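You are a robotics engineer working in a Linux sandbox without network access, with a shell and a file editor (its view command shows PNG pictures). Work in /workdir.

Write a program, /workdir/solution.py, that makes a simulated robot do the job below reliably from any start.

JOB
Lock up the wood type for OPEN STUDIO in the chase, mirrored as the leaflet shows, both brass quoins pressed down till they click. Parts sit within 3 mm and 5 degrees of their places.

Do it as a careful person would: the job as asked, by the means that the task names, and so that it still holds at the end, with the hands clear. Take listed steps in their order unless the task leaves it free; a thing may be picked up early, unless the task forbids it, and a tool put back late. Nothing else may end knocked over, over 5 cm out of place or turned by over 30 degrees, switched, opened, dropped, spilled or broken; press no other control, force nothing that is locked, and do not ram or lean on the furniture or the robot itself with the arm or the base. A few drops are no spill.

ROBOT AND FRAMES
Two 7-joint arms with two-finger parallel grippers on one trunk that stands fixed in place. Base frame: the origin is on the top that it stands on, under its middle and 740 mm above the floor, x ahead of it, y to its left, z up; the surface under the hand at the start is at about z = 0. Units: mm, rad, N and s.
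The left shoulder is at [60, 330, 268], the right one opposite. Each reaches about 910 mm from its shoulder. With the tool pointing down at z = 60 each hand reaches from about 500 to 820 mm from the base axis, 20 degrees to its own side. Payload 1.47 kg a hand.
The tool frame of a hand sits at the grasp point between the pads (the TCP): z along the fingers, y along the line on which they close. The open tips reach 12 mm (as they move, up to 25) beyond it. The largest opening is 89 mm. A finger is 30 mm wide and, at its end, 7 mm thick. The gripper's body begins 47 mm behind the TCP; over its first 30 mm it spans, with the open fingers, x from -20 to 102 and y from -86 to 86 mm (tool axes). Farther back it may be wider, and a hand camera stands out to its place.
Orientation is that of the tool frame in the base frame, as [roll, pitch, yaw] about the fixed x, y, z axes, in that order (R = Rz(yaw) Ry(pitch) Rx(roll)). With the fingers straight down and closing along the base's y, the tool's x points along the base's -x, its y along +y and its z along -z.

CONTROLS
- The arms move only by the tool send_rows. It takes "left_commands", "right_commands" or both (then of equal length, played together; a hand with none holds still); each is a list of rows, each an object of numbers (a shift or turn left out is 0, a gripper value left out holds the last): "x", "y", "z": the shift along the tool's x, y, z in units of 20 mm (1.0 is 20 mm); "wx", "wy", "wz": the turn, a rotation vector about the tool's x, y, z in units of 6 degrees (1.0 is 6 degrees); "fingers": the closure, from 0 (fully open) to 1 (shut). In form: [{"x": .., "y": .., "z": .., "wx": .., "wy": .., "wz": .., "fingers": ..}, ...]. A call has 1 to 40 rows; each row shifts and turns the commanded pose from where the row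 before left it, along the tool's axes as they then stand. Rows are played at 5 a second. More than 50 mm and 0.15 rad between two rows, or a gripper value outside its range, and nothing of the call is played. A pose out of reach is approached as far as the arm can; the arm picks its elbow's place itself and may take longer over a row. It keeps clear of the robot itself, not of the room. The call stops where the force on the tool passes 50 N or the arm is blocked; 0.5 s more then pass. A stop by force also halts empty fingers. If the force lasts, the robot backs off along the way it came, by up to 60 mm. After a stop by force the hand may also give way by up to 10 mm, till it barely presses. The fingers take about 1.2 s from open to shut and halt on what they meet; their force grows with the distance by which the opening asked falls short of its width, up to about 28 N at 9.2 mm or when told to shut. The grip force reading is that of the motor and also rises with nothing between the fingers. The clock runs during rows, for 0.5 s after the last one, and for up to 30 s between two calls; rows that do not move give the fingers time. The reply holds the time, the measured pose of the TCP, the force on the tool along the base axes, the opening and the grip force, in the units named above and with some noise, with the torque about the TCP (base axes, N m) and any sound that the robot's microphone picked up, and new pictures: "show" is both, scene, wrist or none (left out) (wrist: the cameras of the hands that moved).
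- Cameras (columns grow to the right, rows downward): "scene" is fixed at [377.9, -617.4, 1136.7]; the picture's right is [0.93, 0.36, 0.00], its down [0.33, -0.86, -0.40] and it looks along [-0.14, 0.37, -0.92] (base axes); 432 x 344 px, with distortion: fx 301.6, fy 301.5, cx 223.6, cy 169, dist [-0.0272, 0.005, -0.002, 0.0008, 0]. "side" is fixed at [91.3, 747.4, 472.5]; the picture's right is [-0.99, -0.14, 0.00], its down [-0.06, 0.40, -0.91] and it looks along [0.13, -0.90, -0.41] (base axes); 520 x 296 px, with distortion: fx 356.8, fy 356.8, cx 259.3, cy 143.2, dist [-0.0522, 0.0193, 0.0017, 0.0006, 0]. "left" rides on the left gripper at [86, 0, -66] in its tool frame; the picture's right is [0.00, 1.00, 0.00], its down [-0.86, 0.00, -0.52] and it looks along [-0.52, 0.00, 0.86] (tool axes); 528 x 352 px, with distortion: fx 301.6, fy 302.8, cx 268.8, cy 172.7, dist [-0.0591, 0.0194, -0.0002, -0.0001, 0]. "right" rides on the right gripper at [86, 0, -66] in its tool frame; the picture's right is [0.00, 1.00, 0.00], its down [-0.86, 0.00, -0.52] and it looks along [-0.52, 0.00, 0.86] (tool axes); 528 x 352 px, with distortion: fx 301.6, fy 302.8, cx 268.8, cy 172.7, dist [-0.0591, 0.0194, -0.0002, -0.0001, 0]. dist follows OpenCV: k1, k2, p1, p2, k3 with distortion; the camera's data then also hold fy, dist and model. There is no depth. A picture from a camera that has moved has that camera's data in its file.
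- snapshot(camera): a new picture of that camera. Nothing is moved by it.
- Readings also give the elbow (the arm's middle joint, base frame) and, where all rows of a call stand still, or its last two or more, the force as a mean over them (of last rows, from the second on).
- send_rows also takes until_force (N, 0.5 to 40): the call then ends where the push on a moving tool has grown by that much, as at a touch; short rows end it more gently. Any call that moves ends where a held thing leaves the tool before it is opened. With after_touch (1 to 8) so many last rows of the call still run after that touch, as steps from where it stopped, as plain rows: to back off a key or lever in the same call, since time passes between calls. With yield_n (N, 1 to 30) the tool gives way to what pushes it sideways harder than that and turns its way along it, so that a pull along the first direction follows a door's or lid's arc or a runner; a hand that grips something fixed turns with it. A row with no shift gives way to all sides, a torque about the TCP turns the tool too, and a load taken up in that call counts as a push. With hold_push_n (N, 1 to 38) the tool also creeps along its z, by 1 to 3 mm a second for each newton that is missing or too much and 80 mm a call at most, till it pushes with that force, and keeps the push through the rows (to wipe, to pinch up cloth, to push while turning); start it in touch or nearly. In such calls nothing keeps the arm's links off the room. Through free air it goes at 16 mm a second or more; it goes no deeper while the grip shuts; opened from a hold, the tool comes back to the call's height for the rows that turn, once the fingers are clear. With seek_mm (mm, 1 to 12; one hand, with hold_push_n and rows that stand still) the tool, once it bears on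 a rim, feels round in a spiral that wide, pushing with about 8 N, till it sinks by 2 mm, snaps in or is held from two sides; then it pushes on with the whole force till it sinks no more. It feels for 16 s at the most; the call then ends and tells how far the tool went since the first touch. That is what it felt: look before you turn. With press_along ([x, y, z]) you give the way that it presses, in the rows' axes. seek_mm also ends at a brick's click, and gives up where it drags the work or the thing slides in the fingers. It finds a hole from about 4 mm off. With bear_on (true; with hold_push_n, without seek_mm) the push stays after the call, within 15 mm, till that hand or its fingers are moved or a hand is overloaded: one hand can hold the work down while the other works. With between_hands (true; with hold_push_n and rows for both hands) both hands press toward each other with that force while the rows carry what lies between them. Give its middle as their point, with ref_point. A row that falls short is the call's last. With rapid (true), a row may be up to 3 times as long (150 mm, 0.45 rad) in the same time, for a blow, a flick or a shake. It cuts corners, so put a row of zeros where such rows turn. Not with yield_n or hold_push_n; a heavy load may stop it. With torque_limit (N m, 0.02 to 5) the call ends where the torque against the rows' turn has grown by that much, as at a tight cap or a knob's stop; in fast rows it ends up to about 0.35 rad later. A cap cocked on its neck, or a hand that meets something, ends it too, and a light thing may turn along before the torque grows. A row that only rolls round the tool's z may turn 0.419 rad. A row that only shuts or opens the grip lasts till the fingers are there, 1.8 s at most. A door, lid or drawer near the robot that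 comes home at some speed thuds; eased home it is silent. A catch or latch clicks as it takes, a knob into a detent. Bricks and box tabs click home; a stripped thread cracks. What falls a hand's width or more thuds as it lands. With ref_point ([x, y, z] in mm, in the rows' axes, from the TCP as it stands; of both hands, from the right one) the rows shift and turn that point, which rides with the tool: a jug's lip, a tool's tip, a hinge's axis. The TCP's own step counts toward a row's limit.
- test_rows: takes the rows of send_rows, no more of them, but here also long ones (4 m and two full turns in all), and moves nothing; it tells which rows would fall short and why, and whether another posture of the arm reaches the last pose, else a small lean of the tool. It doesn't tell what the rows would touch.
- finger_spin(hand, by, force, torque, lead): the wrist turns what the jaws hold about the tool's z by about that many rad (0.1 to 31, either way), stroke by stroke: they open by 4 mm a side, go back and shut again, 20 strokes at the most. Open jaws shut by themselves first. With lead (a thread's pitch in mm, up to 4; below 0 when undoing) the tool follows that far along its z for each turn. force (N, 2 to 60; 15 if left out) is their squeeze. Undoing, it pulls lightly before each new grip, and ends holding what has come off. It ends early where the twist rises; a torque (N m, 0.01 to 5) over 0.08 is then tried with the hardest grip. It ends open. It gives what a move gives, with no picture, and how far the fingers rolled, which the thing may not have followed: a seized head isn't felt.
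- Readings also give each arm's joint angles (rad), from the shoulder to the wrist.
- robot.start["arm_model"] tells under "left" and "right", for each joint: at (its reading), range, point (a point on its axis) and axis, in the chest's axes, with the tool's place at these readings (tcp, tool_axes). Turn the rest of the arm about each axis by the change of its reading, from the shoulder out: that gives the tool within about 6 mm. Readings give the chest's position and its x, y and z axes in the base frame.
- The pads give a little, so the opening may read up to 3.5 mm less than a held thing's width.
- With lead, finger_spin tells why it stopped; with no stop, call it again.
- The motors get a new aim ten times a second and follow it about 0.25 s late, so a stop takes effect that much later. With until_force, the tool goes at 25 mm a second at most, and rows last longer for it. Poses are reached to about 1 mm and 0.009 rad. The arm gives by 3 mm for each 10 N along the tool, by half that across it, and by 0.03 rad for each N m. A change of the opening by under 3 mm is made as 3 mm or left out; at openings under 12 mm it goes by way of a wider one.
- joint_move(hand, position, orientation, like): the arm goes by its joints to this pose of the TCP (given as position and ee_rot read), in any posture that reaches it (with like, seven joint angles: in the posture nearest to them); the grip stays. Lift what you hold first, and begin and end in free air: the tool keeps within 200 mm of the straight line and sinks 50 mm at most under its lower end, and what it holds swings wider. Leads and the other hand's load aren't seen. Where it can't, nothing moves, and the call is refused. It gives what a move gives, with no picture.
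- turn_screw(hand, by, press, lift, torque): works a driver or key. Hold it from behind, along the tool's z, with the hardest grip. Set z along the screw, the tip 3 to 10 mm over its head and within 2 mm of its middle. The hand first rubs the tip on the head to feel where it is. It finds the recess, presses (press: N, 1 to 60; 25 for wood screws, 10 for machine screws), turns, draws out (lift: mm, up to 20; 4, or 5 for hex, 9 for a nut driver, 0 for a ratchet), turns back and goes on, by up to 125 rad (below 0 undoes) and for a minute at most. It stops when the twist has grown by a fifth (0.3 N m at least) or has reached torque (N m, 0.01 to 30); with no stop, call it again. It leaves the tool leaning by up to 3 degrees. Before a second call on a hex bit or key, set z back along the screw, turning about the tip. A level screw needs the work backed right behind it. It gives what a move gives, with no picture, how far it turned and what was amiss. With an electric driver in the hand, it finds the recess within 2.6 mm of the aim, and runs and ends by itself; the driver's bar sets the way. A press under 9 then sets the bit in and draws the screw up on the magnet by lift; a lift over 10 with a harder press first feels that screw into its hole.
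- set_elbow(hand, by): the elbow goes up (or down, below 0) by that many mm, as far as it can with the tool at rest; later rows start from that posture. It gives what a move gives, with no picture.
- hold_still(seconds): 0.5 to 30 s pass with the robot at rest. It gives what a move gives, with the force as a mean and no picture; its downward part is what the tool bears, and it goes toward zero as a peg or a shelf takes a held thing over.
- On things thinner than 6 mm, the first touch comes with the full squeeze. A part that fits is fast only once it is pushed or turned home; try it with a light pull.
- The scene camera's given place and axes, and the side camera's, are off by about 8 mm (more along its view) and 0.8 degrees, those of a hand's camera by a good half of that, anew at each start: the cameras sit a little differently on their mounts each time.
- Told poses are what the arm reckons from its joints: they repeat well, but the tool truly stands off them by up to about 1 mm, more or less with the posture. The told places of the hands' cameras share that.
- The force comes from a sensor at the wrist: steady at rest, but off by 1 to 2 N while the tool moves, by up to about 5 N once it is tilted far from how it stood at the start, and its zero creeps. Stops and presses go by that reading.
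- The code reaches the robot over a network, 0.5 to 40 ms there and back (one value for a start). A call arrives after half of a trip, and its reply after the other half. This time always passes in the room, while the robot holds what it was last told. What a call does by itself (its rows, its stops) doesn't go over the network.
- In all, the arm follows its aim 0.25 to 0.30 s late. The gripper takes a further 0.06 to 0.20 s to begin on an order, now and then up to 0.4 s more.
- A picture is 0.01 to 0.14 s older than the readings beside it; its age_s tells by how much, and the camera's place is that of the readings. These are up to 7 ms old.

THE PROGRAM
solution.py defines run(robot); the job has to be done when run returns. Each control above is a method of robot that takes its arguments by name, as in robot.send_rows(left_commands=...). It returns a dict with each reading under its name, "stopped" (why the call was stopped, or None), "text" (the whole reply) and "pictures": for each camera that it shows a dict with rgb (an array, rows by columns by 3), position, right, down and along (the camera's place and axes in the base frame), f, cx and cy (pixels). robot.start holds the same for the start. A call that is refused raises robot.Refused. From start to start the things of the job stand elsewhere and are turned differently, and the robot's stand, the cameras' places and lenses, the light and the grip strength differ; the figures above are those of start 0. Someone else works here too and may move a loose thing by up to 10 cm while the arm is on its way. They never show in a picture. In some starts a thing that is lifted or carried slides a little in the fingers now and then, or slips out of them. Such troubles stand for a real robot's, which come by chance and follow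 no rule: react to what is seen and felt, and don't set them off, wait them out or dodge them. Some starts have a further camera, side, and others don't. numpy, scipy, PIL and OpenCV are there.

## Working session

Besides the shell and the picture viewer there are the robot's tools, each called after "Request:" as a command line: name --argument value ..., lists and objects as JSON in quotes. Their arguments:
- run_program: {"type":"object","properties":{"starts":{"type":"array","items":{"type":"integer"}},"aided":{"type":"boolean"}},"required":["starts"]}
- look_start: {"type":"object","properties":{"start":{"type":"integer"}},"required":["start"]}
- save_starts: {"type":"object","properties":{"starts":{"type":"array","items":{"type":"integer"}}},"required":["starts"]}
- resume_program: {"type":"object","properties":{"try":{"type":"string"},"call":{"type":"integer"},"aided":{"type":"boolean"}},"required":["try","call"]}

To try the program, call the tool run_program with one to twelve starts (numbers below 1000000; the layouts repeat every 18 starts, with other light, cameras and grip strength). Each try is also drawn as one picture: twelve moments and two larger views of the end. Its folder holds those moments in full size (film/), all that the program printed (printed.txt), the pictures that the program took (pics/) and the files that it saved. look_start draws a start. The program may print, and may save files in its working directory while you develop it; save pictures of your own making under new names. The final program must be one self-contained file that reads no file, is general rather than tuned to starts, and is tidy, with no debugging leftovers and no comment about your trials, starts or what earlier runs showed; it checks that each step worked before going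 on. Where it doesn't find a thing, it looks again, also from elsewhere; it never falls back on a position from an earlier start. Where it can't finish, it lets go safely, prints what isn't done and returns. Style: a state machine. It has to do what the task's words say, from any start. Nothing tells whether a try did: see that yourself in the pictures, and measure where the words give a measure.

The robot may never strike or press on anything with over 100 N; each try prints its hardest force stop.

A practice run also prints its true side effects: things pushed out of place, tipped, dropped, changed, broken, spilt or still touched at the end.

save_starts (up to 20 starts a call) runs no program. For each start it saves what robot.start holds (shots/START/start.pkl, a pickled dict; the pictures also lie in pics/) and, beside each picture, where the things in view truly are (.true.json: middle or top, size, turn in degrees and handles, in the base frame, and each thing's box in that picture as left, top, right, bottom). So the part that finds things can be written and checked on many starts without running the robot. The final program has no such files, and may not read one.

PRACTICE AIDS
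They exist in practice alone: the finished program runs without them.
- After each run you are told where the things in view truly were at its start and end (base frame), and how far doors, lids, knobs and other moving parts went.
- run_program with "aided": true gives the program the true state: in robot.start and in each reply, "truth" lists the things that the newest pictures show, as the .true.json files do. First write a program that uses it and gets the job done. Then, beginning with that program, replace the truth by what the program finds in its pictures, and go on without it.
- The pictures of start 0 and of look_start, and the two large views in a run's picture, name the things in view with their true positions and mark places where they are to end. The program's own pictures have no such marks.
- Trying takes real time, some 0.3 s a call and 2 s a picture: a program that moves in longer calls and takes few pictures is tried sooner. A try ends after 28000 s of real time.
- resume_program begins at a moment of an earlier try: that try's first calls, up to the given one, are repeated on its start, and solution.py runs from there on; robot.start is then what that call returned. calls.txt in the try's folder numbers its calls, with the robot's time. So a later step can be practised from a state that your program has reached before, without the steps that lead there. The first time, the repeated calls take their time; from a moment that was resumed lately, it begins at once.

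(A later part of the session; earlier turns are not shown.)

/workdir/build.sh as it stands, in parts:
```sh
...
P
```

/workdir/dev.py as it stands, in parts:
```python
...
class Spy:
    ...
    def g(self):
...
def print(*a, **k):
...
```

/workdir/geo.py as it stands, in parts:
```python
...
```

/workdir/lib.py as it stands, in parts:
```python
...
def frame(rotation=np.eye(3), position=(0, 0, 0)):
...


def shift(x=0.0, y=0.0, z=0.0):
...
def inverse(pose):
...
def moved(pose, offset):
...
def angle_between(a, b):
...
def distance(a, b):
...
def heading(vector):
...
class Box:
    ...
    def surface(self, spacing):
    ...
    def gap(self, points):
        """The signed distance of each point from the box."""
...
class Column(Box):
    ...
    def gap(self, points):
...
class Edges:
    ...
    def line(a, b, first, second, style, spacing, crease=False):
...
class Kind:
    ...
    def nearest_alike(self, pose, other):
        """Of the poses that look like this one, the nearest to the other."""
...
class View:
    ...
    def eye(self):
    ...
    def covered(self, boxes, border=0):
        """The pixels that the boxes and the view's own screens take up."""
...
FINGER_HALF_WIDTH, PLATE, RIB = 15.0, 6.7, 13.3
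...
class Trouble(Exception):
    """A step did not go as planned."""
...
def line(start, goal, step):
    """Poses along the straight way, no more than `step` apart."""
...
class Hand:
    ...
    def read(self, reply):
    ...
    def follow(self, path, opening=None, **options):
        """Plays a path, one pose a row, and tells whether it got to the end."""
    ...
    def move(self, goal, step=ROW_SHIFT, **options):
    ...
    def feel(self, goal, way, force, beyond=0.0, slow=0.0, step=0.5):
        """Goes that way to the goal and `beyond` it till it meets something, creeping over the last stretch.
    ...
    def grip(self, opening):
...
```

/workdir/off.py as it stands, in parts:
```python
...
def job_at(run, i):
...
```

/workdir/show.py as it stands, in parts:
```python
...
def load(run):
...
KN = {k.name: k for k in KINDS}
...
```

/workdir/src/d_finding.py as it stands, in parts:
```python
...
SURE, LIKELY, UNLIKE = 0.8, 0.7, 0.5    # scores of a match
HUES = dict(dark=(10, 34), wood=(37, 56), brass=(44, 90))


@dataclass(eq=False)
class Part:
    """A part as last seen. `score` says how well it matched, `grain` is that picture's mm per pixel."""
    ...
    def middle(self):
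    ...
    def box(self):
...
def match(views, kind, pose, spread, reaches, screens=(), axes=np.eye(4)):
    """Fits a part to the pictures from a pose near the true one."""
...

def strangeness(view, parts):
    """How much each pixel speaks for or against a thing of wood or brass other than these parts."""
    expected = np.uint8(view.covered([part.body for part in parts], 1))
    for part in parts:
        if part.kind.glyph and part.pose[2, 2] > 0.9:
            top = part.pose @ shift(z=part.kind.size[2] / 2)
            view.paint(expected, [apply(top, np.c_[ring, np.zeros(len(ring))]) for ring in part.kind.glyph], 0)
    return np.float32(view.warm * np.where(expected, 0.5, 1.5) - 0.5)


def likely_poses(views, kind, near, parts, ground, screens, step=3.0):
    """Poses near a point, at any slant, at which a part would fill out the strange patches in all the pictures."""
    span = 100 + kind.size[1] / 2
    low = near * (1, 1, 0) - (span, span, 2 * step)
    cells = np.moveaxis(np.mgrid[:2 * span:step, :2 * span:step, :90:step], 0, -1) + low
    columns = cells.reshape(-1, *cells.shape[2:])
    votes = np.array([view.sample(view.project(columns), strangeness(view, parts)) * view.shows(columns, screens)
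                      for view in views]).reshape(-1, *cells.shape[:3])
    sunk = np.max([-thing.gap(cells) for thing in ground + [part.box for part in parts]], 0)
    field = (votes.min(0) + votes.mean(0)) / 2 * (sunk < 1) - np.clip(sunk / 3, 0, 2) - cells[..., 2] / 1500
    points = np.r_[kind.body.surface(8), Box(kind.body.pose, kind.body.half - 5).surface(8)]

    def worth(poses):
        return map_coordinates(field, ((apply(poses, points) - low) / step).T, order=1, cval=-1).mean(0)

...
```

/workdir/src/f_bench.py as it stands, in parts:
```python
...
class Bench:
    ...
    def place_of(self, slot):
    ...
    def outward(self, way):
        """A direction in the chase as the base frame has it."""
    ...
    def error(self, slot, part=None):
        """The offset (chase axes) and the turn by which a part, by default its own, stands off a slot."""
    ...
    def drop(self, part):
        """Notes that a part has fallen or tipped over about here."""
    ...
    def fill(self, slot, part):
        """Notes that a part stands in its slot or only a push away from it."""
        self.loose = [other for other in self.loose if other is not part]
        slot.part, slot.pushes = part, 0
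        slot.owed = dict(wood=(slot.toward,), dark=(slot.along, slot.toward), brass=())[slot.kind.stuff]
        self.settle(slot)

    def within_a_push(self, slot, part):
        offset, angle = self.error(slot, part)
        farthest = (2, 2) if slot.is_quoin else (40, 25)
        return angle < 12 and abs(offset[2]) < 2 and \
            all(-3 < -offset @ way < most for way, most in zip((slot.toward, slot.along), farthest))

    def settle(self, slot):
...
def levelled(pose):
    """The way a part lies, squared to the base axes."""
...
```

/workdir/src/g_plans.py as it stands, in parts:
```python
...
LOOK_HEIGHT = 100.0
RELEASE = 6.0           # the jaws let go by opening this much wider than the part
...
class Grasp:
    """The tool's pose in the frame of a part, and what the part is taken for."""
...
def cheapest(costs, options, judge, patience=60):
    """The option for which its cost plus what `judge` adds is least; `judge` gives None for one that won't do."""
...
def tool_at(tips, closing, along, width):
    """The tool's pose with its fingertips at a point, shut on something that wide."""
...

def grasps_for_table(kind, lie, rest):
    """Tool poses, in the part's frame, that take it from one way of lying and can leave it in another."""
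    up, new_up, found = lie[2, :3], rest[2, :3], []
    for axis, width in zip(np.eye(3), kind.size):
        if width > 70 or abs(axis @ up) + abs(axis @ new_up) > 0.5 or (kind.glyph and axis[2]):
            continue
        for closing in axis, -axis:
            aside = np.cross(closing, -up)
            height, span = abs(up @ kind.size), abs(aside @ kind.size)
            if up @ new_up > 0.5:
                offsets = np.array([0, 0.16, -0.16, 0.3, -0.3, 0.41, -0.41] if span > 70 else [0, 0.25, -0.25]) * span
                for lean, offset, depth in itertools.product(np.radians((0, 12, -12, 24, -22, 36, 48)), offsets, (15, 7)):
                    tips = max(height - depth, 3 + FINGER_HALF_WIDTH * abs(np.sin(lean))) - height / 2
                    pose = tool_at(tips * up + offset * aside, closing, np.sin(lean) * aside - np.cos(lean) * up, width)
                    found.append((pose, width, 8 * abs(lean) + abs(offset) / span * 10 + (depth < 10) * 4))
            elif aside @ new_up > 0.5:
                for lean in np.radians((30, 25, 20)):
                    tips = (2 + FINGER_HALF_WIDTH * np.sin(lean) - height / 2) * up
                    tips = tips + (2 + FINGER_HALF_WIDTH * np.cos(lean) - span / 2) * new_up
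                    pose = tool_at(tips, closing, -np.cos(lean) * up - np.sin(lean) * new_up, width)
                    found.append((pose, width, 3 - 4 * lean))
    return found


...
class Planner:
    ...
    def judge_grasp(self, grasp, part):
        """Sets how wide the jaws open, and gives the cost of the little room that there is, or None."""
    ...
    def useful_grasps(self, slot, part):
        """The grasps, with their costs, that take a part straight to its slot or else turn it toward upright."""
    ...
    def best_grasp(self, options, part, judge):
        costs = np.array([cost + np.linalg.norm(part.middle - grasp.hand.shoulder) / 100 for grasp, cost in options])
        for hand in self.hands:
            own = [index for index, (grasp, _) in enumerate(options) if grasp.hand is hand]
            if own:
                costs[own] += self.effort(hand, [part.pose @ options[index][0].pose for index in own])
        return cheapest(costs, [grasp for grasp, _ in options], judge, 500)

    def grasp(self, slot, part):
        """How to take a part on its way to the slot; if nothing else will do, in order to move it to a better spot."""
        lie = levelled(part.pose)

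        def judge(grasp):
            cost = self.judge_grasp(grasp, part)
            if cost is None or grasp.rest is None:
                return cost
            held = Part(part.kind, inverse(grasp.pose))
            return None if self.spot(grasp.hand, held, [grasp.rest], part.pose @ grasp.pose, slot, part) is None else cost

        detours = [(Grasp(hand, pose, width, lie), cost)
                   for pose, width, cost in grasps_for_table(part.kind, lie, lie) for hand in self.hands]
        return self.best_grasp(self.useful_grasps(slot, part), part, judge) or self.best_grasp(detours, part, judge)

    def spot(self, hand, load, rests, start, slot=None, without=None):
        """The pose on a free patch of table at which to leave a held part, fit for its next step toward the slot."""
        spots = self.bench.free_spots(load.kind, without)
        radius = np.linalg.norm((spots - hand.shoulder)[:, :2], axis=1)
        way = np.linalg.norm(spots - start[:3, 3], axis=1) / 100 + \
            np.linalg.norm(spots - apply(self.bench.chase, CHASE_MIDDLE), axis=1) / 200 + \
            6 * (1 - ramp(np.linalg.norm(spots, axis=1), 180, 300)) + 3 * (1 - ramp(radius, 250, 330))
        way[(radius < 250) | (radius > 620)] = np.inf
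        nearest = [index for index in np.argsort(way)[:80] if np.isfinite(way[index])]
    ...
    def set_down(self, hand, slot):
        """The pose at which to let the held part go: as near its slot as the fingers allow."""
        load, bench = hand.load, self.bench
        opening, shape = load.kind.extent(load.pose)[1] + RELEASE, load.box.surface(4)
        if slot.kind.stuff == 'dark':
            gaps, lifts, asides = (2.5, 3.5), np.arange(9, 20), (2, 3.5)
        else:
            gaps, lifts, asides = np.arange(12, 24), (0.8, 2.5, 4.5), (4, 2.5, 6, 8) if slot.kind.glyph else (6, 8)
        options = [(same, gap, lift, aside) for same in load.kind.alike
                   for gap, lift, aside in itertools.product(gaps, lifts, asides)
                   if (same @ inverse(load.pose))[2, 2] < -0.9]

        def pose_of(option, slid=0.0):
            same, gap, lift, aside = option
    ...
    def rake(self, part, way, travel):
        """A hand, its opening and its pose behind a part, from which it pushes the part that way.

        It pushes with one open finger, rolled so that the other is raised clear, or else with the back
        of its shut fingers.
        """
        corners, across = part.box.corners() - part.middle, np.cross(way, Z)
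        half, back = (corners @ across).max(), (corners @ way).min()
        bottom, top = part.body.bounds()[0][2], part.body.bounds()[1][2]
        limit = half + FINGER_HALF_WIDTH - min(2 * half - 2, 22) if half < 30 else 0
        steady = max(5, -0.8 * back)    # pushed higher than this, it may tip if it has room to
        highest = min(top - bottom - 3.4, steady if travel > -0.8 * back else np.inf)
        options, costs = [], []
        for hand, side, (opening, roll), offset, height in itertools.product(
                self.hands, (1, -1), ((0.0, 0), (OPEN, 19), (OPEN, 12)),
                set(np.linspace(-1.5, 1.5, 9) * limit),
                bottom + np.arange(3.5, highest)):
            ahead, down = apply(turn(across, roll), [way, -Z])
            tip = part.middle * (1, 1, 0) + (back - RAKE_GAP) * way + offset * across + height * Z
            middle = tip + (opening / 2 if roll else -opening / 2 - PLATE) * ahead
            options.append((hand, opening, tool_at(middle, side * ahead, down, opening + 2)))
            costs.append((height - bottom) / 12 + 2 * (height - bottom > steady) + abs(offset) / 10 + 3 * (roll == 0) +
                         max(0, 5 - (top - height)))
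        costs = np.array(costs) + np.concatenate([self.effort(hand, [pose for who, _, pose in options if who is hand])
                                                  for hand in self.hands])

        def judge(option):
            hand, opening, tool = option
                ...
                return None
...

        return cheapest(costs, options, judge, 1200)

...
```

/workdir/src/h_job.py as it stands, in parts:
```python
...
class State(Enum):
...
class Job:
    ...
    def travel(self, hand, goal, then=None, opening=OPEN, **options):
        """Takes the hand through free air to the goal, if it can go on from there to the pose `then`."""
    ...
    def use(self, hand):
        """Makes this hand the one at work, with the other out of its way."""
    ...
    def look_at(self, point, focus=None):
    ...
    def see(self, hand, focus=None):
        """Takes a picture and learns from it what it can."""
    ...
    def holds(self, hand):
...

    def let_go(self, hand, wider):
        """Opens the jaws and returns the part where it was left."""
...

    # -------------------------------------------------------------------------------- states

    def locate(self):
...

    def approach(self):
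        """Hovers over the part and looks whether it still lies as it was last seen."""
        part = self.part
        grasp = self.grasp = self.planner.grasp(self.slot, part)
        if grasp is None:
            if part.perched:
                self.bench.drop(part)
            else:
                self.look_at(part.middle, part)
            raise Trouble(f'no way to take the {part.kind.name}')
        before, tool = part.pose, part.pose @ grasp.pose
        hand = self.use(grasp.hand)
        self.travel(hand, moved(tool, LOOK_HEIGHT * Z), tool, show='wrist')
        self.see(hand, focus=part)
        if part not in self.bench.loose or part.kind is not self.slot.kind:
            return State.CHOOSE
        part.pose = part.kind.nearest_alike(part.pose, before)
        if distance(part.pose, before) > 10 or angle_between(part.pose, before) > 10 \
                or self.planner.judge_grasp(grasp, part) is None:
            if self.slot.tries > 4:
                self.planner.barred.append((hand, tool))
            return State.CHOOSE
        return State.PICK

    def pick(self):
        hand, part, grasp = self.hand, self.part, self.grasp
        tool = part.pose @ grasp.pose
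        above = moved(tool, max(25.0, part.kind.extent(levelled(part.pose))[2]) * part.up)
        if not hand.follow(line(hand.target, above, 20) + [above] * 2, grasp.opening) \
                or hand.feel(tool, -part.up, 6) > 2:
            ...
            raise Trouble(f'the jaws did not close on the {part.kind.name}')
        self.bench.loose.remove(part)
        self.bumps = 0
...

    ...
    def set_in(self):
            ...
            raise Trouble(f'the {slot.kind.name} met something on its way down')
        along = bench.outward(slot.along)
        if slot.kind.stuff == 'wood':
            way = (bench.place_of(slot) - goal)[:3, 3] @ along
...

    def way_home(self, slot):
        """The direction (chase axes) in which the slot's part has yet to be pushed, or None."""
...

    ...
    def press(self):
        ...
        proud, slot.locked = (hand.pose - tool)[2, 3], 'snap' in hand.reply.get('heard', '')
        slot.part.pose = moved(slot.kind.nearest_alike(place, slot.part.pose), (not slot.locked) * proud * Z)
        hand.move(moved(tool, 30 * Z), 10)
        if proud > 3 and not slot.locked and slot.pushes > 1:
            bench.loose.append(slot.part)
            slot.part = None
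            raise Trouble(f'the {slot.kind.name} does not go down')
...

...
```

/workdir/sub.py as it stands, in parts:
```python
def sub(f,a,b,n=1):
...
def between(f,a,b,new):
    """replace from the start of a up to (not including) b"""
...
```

View /workdir/v/show.png

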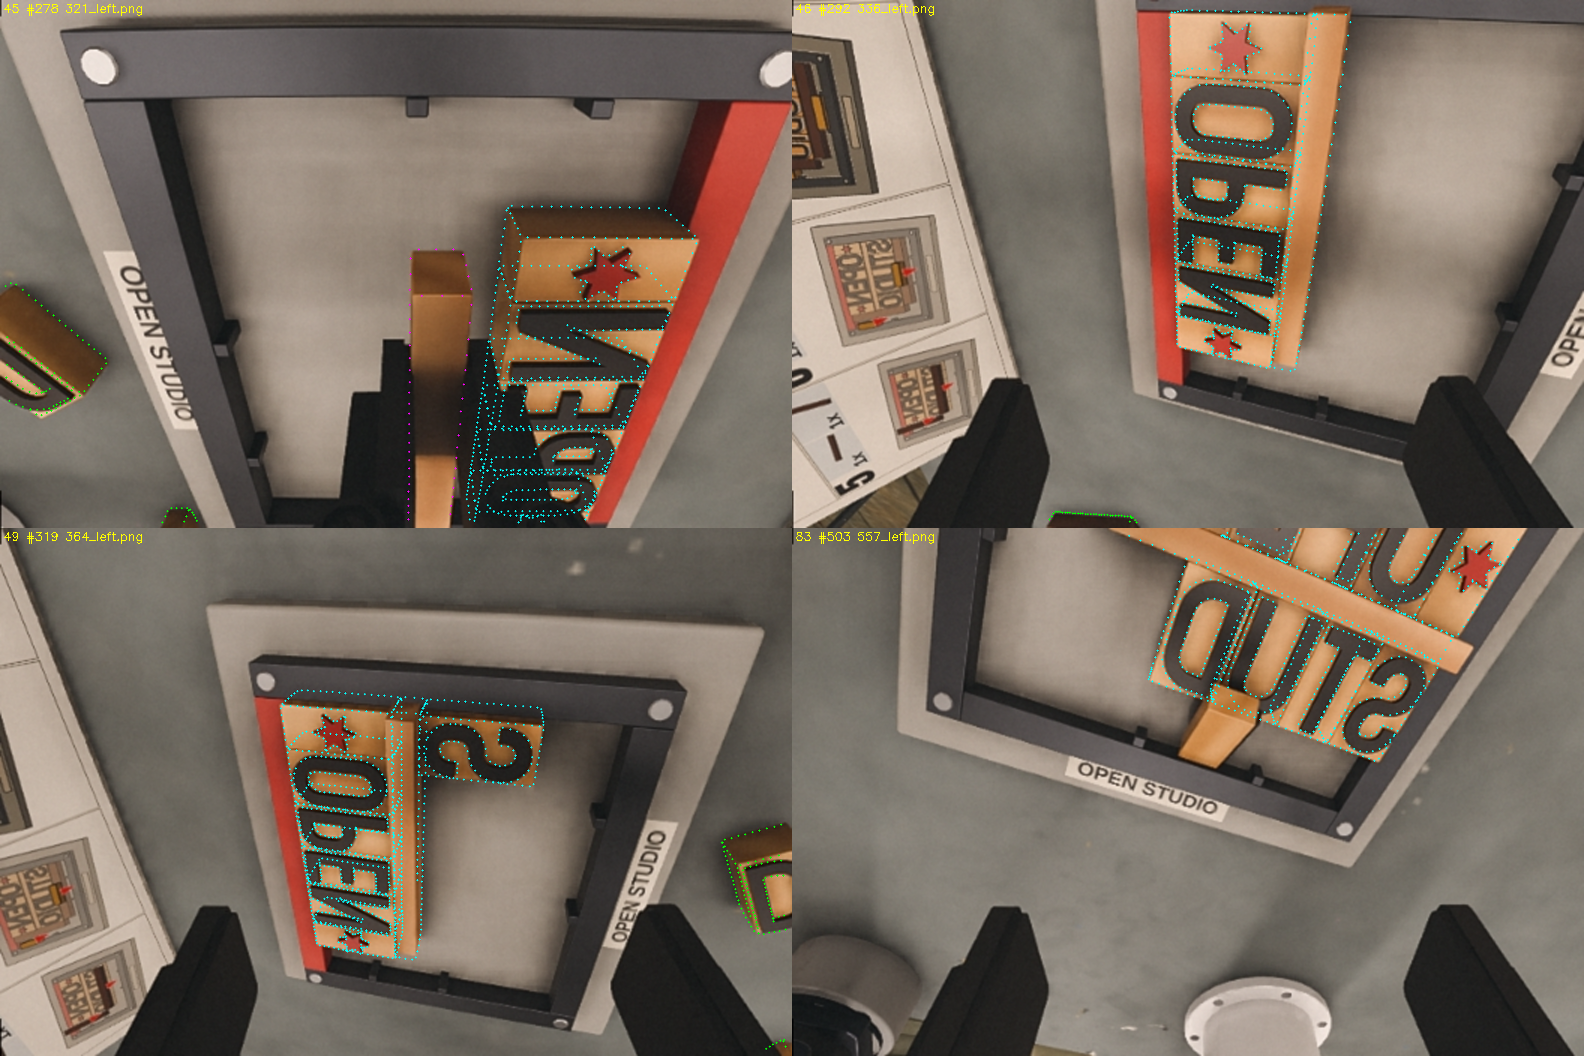

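```bash
cd /workdir && sed -n 144,212p runs/025_start39/out.txt | grep -v "set_elbow\|joint_move\|cpu\|RECOVER" | cut -c1-165
```

```text
  forme reglet(0.0,0.0,0.0|0.80) S(0.0,0.0,0.6|0.78) T(0.0,0.0,0.2|0.78) off [ 0.3 -0.5  0. ]
#353 t=692 APPROACH U [left]
  U at [ 318.  -378.8   11.5] up [0. 0. 1.] score 0.85 right w50.0 o66.0 lean 0 rest False q [-22. -35.  12. 164.   9.  50. -30.] -> PICK
#357 t=701 PICK U [right]
#361 t=710 SET_IN U [right]
SET_IN: the right hand stopped on its way: INJECTED U
#367 t=716 RUMMAGE U [right]
  rummaged in 9 s
  found U[ 321.2 -251.8   48.4] up[-0.43, 0.44, 0.79]:0.84
#375 t=726 APPROACH U [right]
  U at [ 321.1 -251.5   48.4] up [-0.4  0.4  0.8] score 0.89 right w50.0 o66.0 lean 27 rest True q [  69.  -33.  -28.  154.  -41.   74. -151.] -> PICK
#379 t=749 PICK U [right]
#383 t=756 SET_ASIDE U [right]
  in hand U moved [0.8 0.3 1. ] turned [-0.4 -4.   0.7] score 0.76 w 49.9
    #387 send_rows right t=765.9 at [443.8, -393.8, 29.2] F [0.3, -0.6, -0.1] w 49.9 stopped in row 13 (right hand): TOUCH  
#389 t=769 APPROACH U [right]
  U at [ 440.  -370.2   11.5] up [-0.  0.  1.] score 0.87 right w50.0 o66.0 lean 0 rest False q [ 45. -13. -52. 143. -14.  46. -96.] -> PICK
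#391 t=771 PICK U [right]
#395 t=779 SET_IN U [right]
  in hand U moved [-0.3 -0.   0. ] turned [ 0.1 -0.9  0. ] score 0.77 w 49.9
    #400 send_rows right t=792.8 at [338.0, -192.7, 52.0] F [0.3, 1.8, 0.2] w 49.9 stopped in row 13 (right hand): TOUCH  
#402 t=795 PUSH_HOME U [right]
    #411 send_rows left t=814.8 at [372.9, -193.0, 52.3] F [-1.9, -0.8, -0.9] w 88.8 stopped in row 18 (left hand): TOUCH  
  forme S(0.0,0.0,0.7|0.77) T(0.0,0.0,0.0|0.81) U(0.0,0.0,0.3|0.86) off [ 0.4 -0.1  0. ]
#413 t=818 APPROACH D [left]
  D at [ 202.4 -181.    11.5] up [-0.  0.  1.] score 0.85 left w50.0 o66.0 lean 0 rest False q [ -56.   19.  -20.  111.    8.   52. -111.] -> PICK
#415 t=823 PICK D [left]
#419 t=831 SET_IN D [left]
  in hand D moved [-1.1  0.  -0.2] turned [ 0.2  0.4 -0.1] score 0.77 w 49.9
    #424 send_rows left t=842.2 at [337.7, -163.0, 51.4] F [-0.1, 0.9, -0.2] w 49.9 stopped in row 12 (left hand): TOUCH  
#426 t=844 PUSH_HOME D [left]
    #432 send_rows left t=853.8 at [373.0, -164.4, 54.5] F [-2.0, -0.7, -1.0] w 88.8 stopped in row 19 (left hand): TOUCH  
  forme T(-0.1,-0.0,0.0|0.79) U(-0.0,0.0,0.2|0.84) D(-0.6,-0.0,0.2|0.87) off [0.6 0.1 0. ]
#434 t=858 APPROACH I [left]
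  I at [ 229.  -339.3   11.5] up [0. 0. 1.] score 0.82 left w50.0 o57.0 lean 0 rest False q [-59.  57. -33.  53.  28.  76. -90.] -> PICK
#436 t=862 PICK I [left]
#440 t=870 SET_IN I [left]
SET_IN: the left hand stopped on its way: INJECTED I
#447 t=877 RUMMAGE I [left]
  rummaged in 7 s
  found I[ 320.5 -188.4   40.4] up[0.78, -0.63, -0.0]:0.80
#456 t=889 APPROACH I [left]
APPROACH: no way to take the I
#458 t=900 RUMMAGE I [left]
  rummaged in 5 s
  found I[ 320.4 -188.5   40.5] up[0.78, -0.63, 0.01]:0.76
#466 t=913 APPROACH I [left]
APPROACH: no way to take the I
#468 t=922 RUMMAGE I [left]
  rummaged in 6 s
  found I[ 320.3 -188.5   40.5] up[-0.78, 0.62, 0.0]:0.73
#477 t=934 APPROACH I [left]
APPROACH: no way to take the I
#479 t=942 RUMMAGE I [left]
  rummaged in 6 s
```

```bash
cd /workdir && OMP_NUM_THREADS=1 python3 show.py 25:39 n350 n369 n397 n412 n433 n449 plain; python3 -c "
import cv2; im=cv2.imread('/workdir/v/show.png'); cv2.imwrite('/workdir/v/show.png', cv2.resize(im,None,fx=.75,fy=.75,interpolation=cv2.INTER_AREA))"
```

```text
(no output)
```

View /workdir/v/show.png

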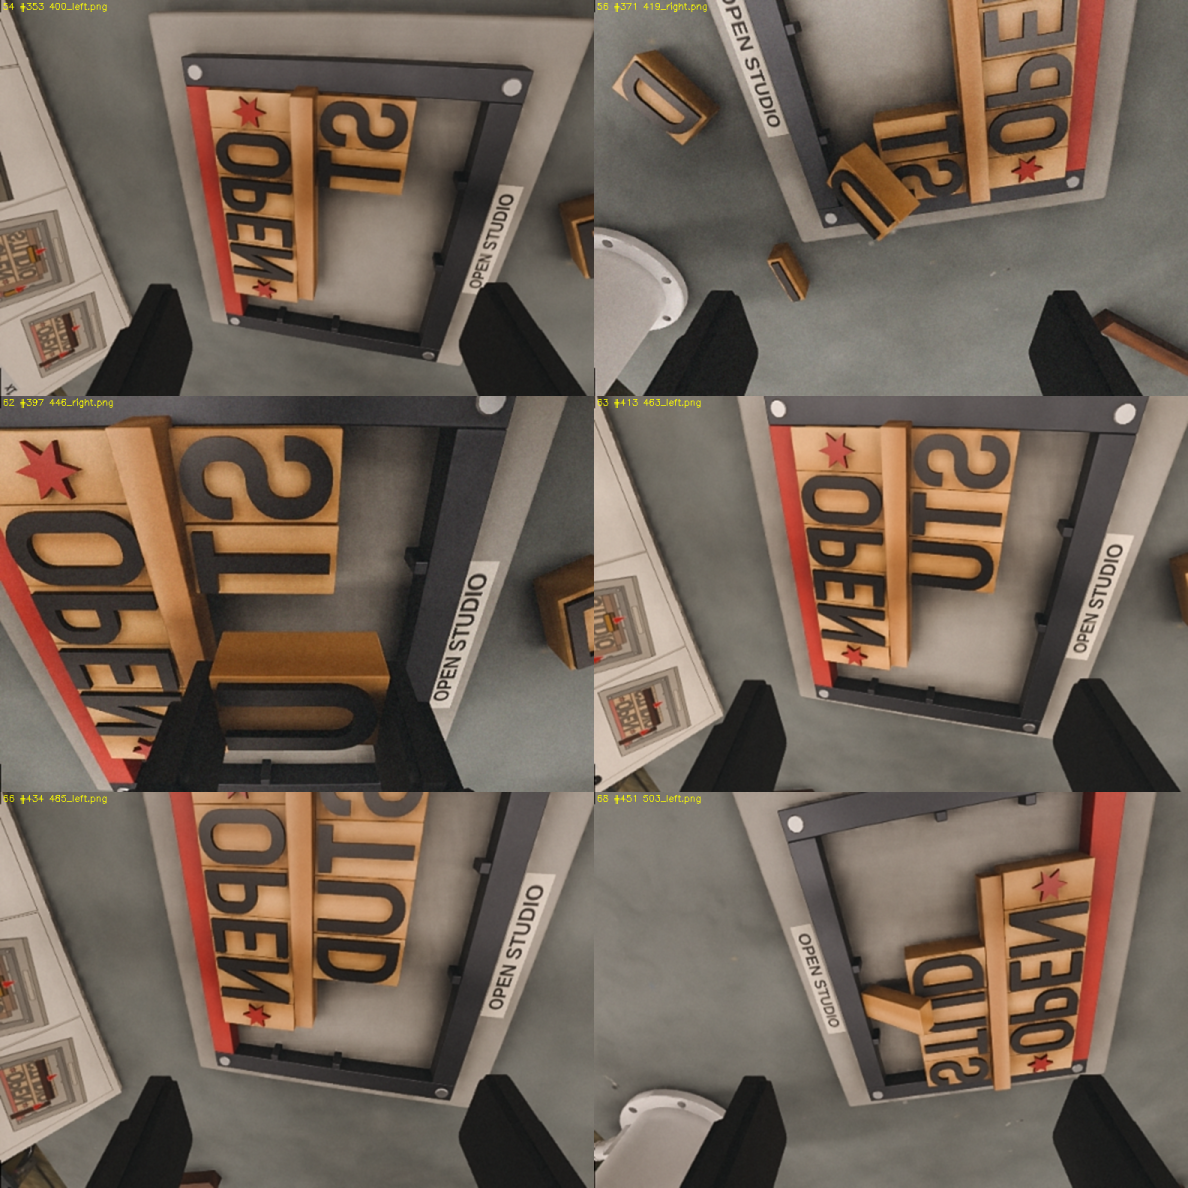

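```bash
cd /workdir && for d in runs/02[0-5]_start*; do awk -v d=$d '/SET_IN reglet/{f=1;next} f&&/in hand/{l=$0;next} f&&/TOUCH/{t="T";next} f&&/^#/{if(l)print substr(d,6), l, t; f=0;l="";t=""}' $d/out.txt; done | sed 's/in hand reglet//; s/  */ /g' | awk '{printf "%s | ", $0; if(NR%2==0) print ""}' | sed 's/moved//g; s/turned//g; s/score//g; s/_start/:/g; s/ w [0-9.]*//g'
```

```text
020:23  [-0. -0.2 -1.3]  [-0.1 -1. 0.3]  0.80 T | 020:28  [-0. 0.2 -0.8]  [ 0.3 0.2 -0.2]  0.67 T | 
020:29  [-0. 0.1 -1. ]  [ 0. 0.2 -0. ]  0.84 T | 020:30  [ 0. 0.2 -0.7]  [ 0. -0.6 -0.4]  0.63 T | 
020:31  [-0. 0.2 -0.4]  [ 0. -0. 0.]  0.72 T | 020:32  [-0. 0.3 -2.7]  [-0. -0.9 0.2]  0.88 T | 
020:33  [-0. -0.2 -1. ]  [-0.2 -0.3 0.1]  0.73 T | 020:34  [-0. 0.2 -1.7]  [ 0.1 -0.7 0.1]  0.74 T | 
020:35  [-0. 0.4 1.8]  [ 0.1 1.3 -0.4]  0.88 T | 020:40  [-0. -0.1 -0.6]  [-0.3 -0.6 0.3]  0.87 T | 
020:42  [ 0. -0.1 -2. ]  [-0.3 -1. 0.3]  0.80 T | 020:43  [-0. 0.1 -1.1]  [ 0.1 -0.6 -0.2]  0.72 T | 
022:42  [-0. -0. -1.5]  [-0.1 0. 0.2]  0.80 T | 023:44  [ 0. 0.2 -0.3]  [ 0. -0.1 0.1]  0.83 T | 
023:45  [-0. -0.5 -1.1]  [-0.1 -0. 0.5]  0.91 T | 023:46  [-0. 0.3 -0.5]  [ 0.1 -1.2 -0.2]  0.87 T | 
023:47  [ 0. -0.4 -1.8]  [ 0.1 -1.5 0.2]  0.83 T | 023:48  [ 0. 0.1 -1.1]  [ 0. -0.7 0.1]  0.82 T | 
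023:49  [-0. 0.1 -0. ]  [-0. -0.1 -0.1]  0.78 T | 023:50  [-0. 0. -1.2]  [ 0.1 1.1 -0.1]  0.89 T | 
023:51  [-0. -0.7 -0.3]  [-0.1 -1.3 0.7]  0.87 T | 023:52  [-0. -0.1 3.5]  [0. 5.1 0.4]  0.80 T | 
023:53  [-0. -0.5 3.7]  [-0. 3.6 0.6]  0.83 T | 023:54  [-0. 0.1 -0.5]  [ 0.2 -1.5 0. ]  0.84 T | 
023:55  [ 0. 0.2 -0.8]  [ 0.2 -0.1 -0.2]  0.71 T | 024:45  [-0. -0.1 -1. ]  [-0.2 -1.6 -0. ]  0.88 T | 
024:46  [ 0. 0.2 -1. ]  [-0.1 -0.6 -0.4]  0.91 T | 025:36  [ 0. -0.3 0.6]  [-0. -0.3 -0. ]  0.90 T | 
025:37  [-0. 0.1 -1.7]  [ 0.2 -0.9 0.1]  0.88 T | 025:38  [-0. 0.5 0.1]  [ 0.1 -0.4 -1. ]  0.69 T | 
025:39  [0. 1.5 6.5]  [-0.7 5.5 -1.2]  0.74  | 025:41  [-0. 0.1 0.8]  [ 0. -0.2 -0. ]  0.84 T | 
025:44  [-0. 0.1 -0.4]  [ 0.1 -0. -0. ]  0.84 T | 025:47  [-0. -0.1 0.7]  [-0. 2. -0.]  0.83 T | 
025:48  [-0. -0.2 -0.9]  [-0.2 -2. 0.2]  0.88 T | 025:51  [-0. -0.9 -1.1]  [-0. 0.7 0.7]  0.89 T | 
025:52  [-0. -0.1 0.8]  [0. 1.3 0.4]  0.83 T | 025:53  [-0. -0.5 4.5]  [0. 2. 0.3]  0.83 T | 
```

```bash
cd /workdir && cat > t45.py <<'E'
import glob,re,collections,pickle,numpy as np
S=collections.defaultdict(list); C=collections.Counter()
for d in sorted(glob.glob('runs/02[0-5]_start*')):
    try: L=open(d+'/out.txt').read().split('\n'); T=pickle.load(open(d+'/trace.pkl','rb'))
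    except Exception: continue
    heads=[(int(m[1]),m[2],m[3]) for l in L for m in [re.match(r'#(\d+) t=\d+ (\w+) (.*) \[',l)] if m]
    for (n,st,k),(n2,_,_) in zip(heads,heads[1:]):
        calls=[t for t in T if n<t[0]<=n2]
        if st=='SET_IN':
            c=[t for t in calls if t[4].get('until_force')==2.5]
            if c:
                C['slide',k if k=='reglet' else 'glyph',not c[-1][8]]+=1
        if st=='PUSH_HOME' and ('bar' in k or k=='reglet'):
            c=[t for t in calls if t[4].get('until_force')==4]
            if c:
                w=(c[0][6]-c[0][5])[:3,3]; ax='xy'[int(abs(w[1])>abs(w[0]))]; w/=np.linalg.norm(w)
                S[k,ax].append(round(float((c[-1][6]-c[-1][7])[:3,3]@w-4.5),1))
print(C)
for k,v in S.items(): print(k,len(v),sorted(v)[:9],'..',np.median(v),'..',sorted(v)[-6:])
E
python3 t45.py
```

```text
Counter({('slide', 'glyph', True): 453, ('slide', 'reglet', True): 37, ('slide', 'glyph', False): 3, ('slide', 'reglet', False): 1})
('reglet', 'x') 38 [-2.2, -1.7, -1.5, -1.3, -1.2, -1.2, -1.1, -1.1, -1.1] .. -0.9 .. [-0.3, -0.3, -0.2, -0.2, -0.2, -0.1]
('long bar', 'y') 35 [-2.6, -2.2, -2.1, -1.9, -1.8, -1.8, -1.8, -1.7, -1.7] .. -1.2 .. [-0.5, -0.5, -0.3, -0.2, -0.1, -0.0]
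('long bar', 'x') 35 [-5.1, -3.6, -3.4, -2.5, -2.5, -2.4, -2.1, -1.9, -1.9] .. -1.4 .. [-0.8, -0.7, -0.7, -0.5, -0.4, -0.1]
('short bar', 'x') 37 [-5.0, -3.2, -1.6, -1.6, -1.1, -1.0, -0.9, -0.8, -0.6] .. -0.3 .. [2.1, 2.8, 3.6, 3.6, 4.7, 8.6]
('short bar', 'y') 37 [-4.9, -4.3, -3.9, -3.5, -3.4, -3.1, -3.1, -2.8, -2.3] .. -1.4 .. [-0.9, -0.9, -0.9, -0.6, -0.4, -0.3]
('reglet', 'y') 1 [-1.2] .. -1.2 .. [-1.2]
```

```bash
cd /workdir && cp -r src src_025 && cat > ed.py <<'E'
from sub import sub, between
# ---- finder
between('d_finding.py', 'def strangeness(view, parts):', '    for part in parts:\n        if part.kind.glyph and part.pose', '''def strangeness(view, kind, parts):
    """How much each pixel speaks for or against a part of this kind, beside the known parts or on top of them."""
    least, most = TELLING_HUES[kind.stuff]
    telling = (heading(view.chroma) > least) & (heading(view.chroma) < most)
    alike = view.covered([part.body for part in parts if part.kind.stuff == kind.stuff], 1)
    expected = np.uint8(alike | view.covered([part.body for part in parts], 1) & ~telling)
''')
sub('d_finding.py', 'strangeness(view, parts))', 'strangeness(view, kind, parts))')
sub('d_finding.py', "HUES = dict(dark=(10, 34), wood=(37, 56), brass=(44, 90))\n",
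    "HUES = dict(dark=(10, 34), wood=(37, 56), brass=(44, 90))\nTELLING_HUES = dict(dark=(10, 30), wood=(40, 56), brass=(60, 90))   # those that no other stuff shows\n")
E
cat sub.py
```

```text
def sub(f,a,b,n=1):
    f='/workdir/src/'+f; t=open(f).read(); assert t.count(a)>=1,(f,a); assert n==0 or t.count(a)==n,(f,a,t.count(a)); open(f,'w').write(t.replace(a,b))
def between(f,a,b,new):
    """replace from the start of a up to (not including) b"""
    f='/workdir/src/'+f; t=open(f).read(); i=t.index(a); k=t.index(b,i+1) if b else len(t); open(f,'w').write(t[:i]+new+t[k:])
```

```bash
cd /workdir && cat >> ed.py <<'E'
# ---- bench
sub('f_bench.py', '''        farthest = (2, 2) if slot.is_quoin else (40, 25)
        return angle < 12 and abs(offset[2]) < 2 and \\
            all(-3 < -offset @ way < most for way, most in zip((slot.toward, slot.along), farthest))
''', '''        least, most = (-3, (2, 2)) if slot.is_quoin else (-7, (40, 25))
        gaps = -np.array([slot.toward, slot.along]) @ offset
        return angle < 12 and abs(offset[2]) < 2 and ((gaps > least) & (gaps < most)).all()
''')
# ---- plans
between('g_plans.py', 'def grasps_for_table(', '            elif aside @ new_up > 0.5:', '''def grasps_for_table(kind, lie, rest):
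    """Tool poses, in the part's frame, that take it from one way of lying and can leave it in another."""
    up, new_up, found = lie[2, :3], rest[2, :3], []
    for axis, width in zip(np.eye(3), kind.size):
        on_face = bool(kind.glyph and axis[2])
        if width > 70 or abs(axis @ up) + abs(axis @ new_up) > 0.5 or (on_face and up @ new_up < 0.5):
            continue
        for closing in axis, -axis:
            aside = np.cross(closing, -up)
            height, span = abs(up @ kind.size), abs(aside @ kind.size)
            if up @ new_up > 0.5:
                shares = (0, 0.16, -0.16, 0.3, -0.3, 0.41, -0.41) if span > 70 else (0, 0.25, -0.25)
                leans, depths = np.radians((0, 12, -12, 24, -22, 36, 48)), {15: 0, 7: 4, 4.5: 14}
                for lean, share, (depth, risk) in itertools.product(leans, shares, depths.items()):
                    tips = max(height - depth, 3 + FINGER_HALF_WIDTH * abs(np.sin(lean))) - height / 2
                    along = np.sin(lean) * aside - np.cos(lean) * up
                    pose = tool_at(tips * up + share * span * aside, closing, along, width)
                    found.append((pose, width, 8 * abs(lean) + 10 * abs(share) + risk + 10 * on_face))
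''')
sub('g_plans.py', 'judge, 500)', 'judge, 1000)')
between('g_plans.py', '    def grasp(self, slot, part):', '    def spot(self', '''    def grasp(self, slot, part, only_aside=False):
        """How to take a part on its way to the slot, or else in order to move it to a better spot."""
        lie = levelled(part.pose)

        def judge(grasp):
            cost = self.judge_grasp(grasp, part)
            if cost is None or grasp.rest is None:
                return cost
            held = Part(part.kind, inverse(grasp.pose))
            spot = self.spot(grasp.hand, held, [grasp.rest], part.pose @ grasp.pose, slot, part)
            return None if spot is None else cost

        direct = None if only_aside else self.best_grasp(self.useful_grasps(slot, part), part, judge)
        detours = [(Grasp(hand, pose, width, lie), cost)
                   for pose, width, cost in grasps_for_table(part.kind, lie, lie) for hand in self.hands]
        return direct or self.best_grasp(detours, part, judge)

    def hindrance(self, part):
        """The nearest loose part that crowds this one and can be moved away, with its slot and its grasp, or None."""
        rim = part.box.surface(5)
        gaps = {other: other.box.gap(rim).min() for other in self.bench.loose if other is not part}
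        for other in sorted((other for other in gaps if gaps[other] < 30), key=gaps.get):
            slot = next(slot for slot in self.bench.slots if slot.kind is other.kind)
            grasp = self.grasp(slot, other, only_aside=True)
            if grasp:
                return other, slot, grasp
        return None

''')
sub('g_plans.py', '''        steady = max(5, -0.8 * back)    # pushed higher than this, it may tip if it has room to
        highest = min(top - bottom - 3.4, steady if travel > -0.8 * back else np.inf)
''', '''        steady = max(5, -0.8 * back)    # pushed higher than this, it may tip if it has room to
        risk = 60 if travel > -0.8 * back else 2
''')
sub('g_plans.py', 'bottom + np.arange(3.5, highest)):', 'np.arange(bottom + 3.5, top - 3.4)):')
sub('g_plans.py', '''            costs.append((height - bottom) / 12 + 2 * (height - bottom > steady) + abs(offset) / 10 + 3 * (roll == 0) +
                         max(0, 5 - (top - height)))
''', '''            costs.append((height - bottom) / 12 + risk * (height - bottom > steady) + max(0, 5 - (top - height)) +
                         abs(offset) / 10 + 3 * (roll == 0))
''')
sub('g_plans.py', 'return cheapest(costs, options, judge, 1200)', 'return cheapest(costs, options, judge, 1500)')
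sub('g_plans.py', '(2.5, 3.5), np.arange(9, 20), (2, 3.5)', '(2.5, 3.5), np.arange(9, 20), (3.5, 2.5)')
# ---- job
between('h_job.py', '    def approach(self):', '    def pick(self):', '''    def approach(self):
        """Hovers over the part, or over one that is in its way, and looks whether it still lies as last seen."""
        self.grasp = self.planner.grasp(self.slot, self.part)
        if self.grasp is None:
            hindrance = self.slot.tries > 1 and self.planner.hindrance(self.part)
            if not hindrance:
                if self.part.perched:
                    self.bench.drop(self.part)
                else:
                    self.look_at(self.part.middle, self.part)
                raise Trouble(f'no way to take the {self.slot.kind.name}')
            self.part, self.slot, self.grasp = hindrance
        part, grasp = self.part, self.grasp
        before, tool = part.pose, part.pose @ grasp.pose
        hand = self.use(grasp.hand)
        self.travel(hand, moved(tool, LOOK_HEIGHT * Z), tool, show='wrist')
        self.see(hand, focus=part)
        if part not in self.bench.loose or part.kind is not self.slot.kind:
            return State.CHOOSE
        part.pose = part.kind.nearest_alike(part.pose, before)
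        if distance(part.pose, before) > 10 or angle_between(part.pose, before) > 10 \\
                or self.planner.judge_grasp(grasp, part) is None:
            if self.slot.tries > 4:
                self.planner.barred.append((hand, tool))
            return State.CHOOSE
        return State.PICK

''')
between('h_job.py', '        if not hand.follow(line(hand.target, above, 20)', '        self.bench.loose.remove(part)', '''        if not hand.follow(line(hand.target, above, 20) + [above] * 2, grasp.opening) \\
                or hand.feel(tool, -part.up, 6) > 2:
            raise self.missed(tool, 'the fingers met something above')
        hand.grip(0)
        hand.load = Part(part.kind, inverse(grasp.pose))
        if not self.holds(hand):
            hand.load = None
            hand.grip(grasp.opening)
            raise self.missed(tool, 'the jaws did not close on')
''')
sub('h_job.py', '''    # -------------------------------------------------------------------------------- states
''', '''    def missed(self, tool, how):
        """The trouble of a failed grasp. The part is to be made out anew, and the same grasp not tried for ever."""
        self.part.grain = 2.0
        if self.slot.tries > 2:
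            self.planner.barred.append((self.hand, tool))
        if self.part.perched:
            self.bench.drop(self.part)
        return Trouble(f'{how} the {self.part.kind.name}')

    # -------------------------------------------------------------------------------- states
''')
between('h_job.py', '        along = bench.outward(slot.along)\n', '    def way_home', '''        along, lowered, snug = bench.outward(slot.along), hand.target, False
        if slot.kind.stuff == 'wood':
            way = (bench.place_of(slot) - goal)[:3, 3] @ along
            hand.feel(moved(lowered, way * along), along, 2.5, beyond=4, slow=way + 4)
            snug = bool(hand.reply['stopped'])
            if not snug:
                # Its far end may have passed over the chase's wall.
                hand.move(lowered, 2)
        part = self.let_go(hand, RELEASE)
        part.pose = shift(*part.middle[:2], bench.place_of(slot)[2, 3]) @ frame(goal[:3, :3])
        bench.fill(slot, part)
        if snug:
            slot.owed = (slot.toward,)
            hand.follow([moved(hand.target, -2.5 * along)] * 2)
        return State.PUSH_HOME

''')
sub('f_bench.py', "        slot.owed = dict(wood=(slot.toward,), dark=(slot.along, slot.toward), brass=())[slot.kind.stuff]\n",
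 "        slot.owed = () if slot.is_quoin else (slot.toward,) if slot.kind.glyph else (slot.along, slot.toward)\n")
sub('h_job.py', '''        slot.part.pose = moved(slot.kind.nearest_alike(place, slot.part.pose), (not slot.locked) * proud * Z)
        hand.move(moved(tool, 30 * Z), 10)
''', '''        hand.move(moved(tool, 30 * Z), 10)
        slot.locked |= 'snap' in hand.reply.get('heard', '')
        slot.part.pose = moved(slot.kind.nearest_alike(place, slot.part.pose), (not slot.locked) * proud * Z)
''')
E
python3 ed.py && ./build.sh && cat > t46.py <<'E'
from off import *
import time
def show(g): return g and (g.hand.name, round(g.width), 'aside' if g.rest is not None else 'direct', round(g.opening))
for run,n,name in (('25:48','n936','long quoin'),('25:49','n172','P'),('25:51','n708','short bar')):
    j,e,v=job_at(run,n); k=KN[name]; b=j.bench; p=next(p for p in b.loose if p.kind is k); slot=next(s for s in b.slots if s.kind is k and not s.part)
    t=time.time(); g=j.planner.grasp(slot,p); print(run,name,show(g),f'{time.time()-t:.0f}s', 'push', b.within_a_push(slot,p), b.error(slot,p))
    if not g:
        t=time.time(); h=j.planner.hindrance(p); print('   hindrance',h and (h[0].kind.name,show(h[2])),f'{time.time()-t:.0f}s')
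j,e,v=job_at('25:51','n708'); b=j.bench
for i in (13,14):
    s=b.slots[i]
    if not s.part: b.fill(s,next(p for p in b.loose if p.kind is s.kind))
    t=time.time(); r=j.planner.rake(s.part,b.outward(s.toward),-b.error(s)[0]@s.toward); print(s.kind.name,b.error(s),r and (r[0].name,r[1],r[2][:3,3]),f'{time.time()-t:.0f}s')
E
OMP_NUM_THREADS=1 python3 t46.py; OMP_NUM_THREADS=1 python3 t38.py 25:37@628 25:39@455 25:48@693 2>&1 | tail; python3 - <<'E'
import pickle
for s in (37,39,48): print(s,[(r['n'],r['kind']) for r in pickle.load(open(f'/workdir/runs/025_start{s}/rum.pkl','rb'))])
E
```

```text
25:48 long quoin ('left', 15, 'aside', 31) 3s push False (array([-81.7,   0.4,   0. ]), np.float64(180.0))
25:49 P None 3s push False (array([-254.1,   45.8,  -20. ]), np.float64(119.0999377012661))
   hindrance ('T', ('left', 26, 'aside', 42)) 0s
25:51 short bar None 6s push True (array([-7.2,  6.9,  0. ]), np.float64(0.5657707196146738))
   hindrance None 0s
long bar (array([ 0. , -9.8, -0. ]), np.float64(0.6301844495772837)) ('left', 0.0, array([291.2,  13.5,  58.7])) 0s
short bar (array([-7.2, -0. ,  0. ]), np.float64(0.5657707196146738)) ('left', 0.0, array([386.4, 126.3,  58.7])) 1s
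25:37 628 long quoin [314.6 -69.8  46.9] [-0.03, -0.0, 1.0] 0.84 8s grasp ('left', 15, False)
37 [(70, 'O'), (371, 'U'), (628, 'long quoin')]
39 [(80, 'O'), (259, 'reglet'), (375, 'U'), (456, 'I'), (466, 'I'), (477, 'I'), (487, 'I'), (497, 'I'), (507, 'I'), (517, 'I'), (527, 'I'), (537, 'I'), (547, 'I'), (557, 'I'), (567, 'I'), (577, 'I'), (587, 'I')]
48 [(178, 'N'), (261, 'reglet'), (457, 'O'), (512, 'O'), (580, 'O'), (691, 'O'), (916, 'long quoin')]
```

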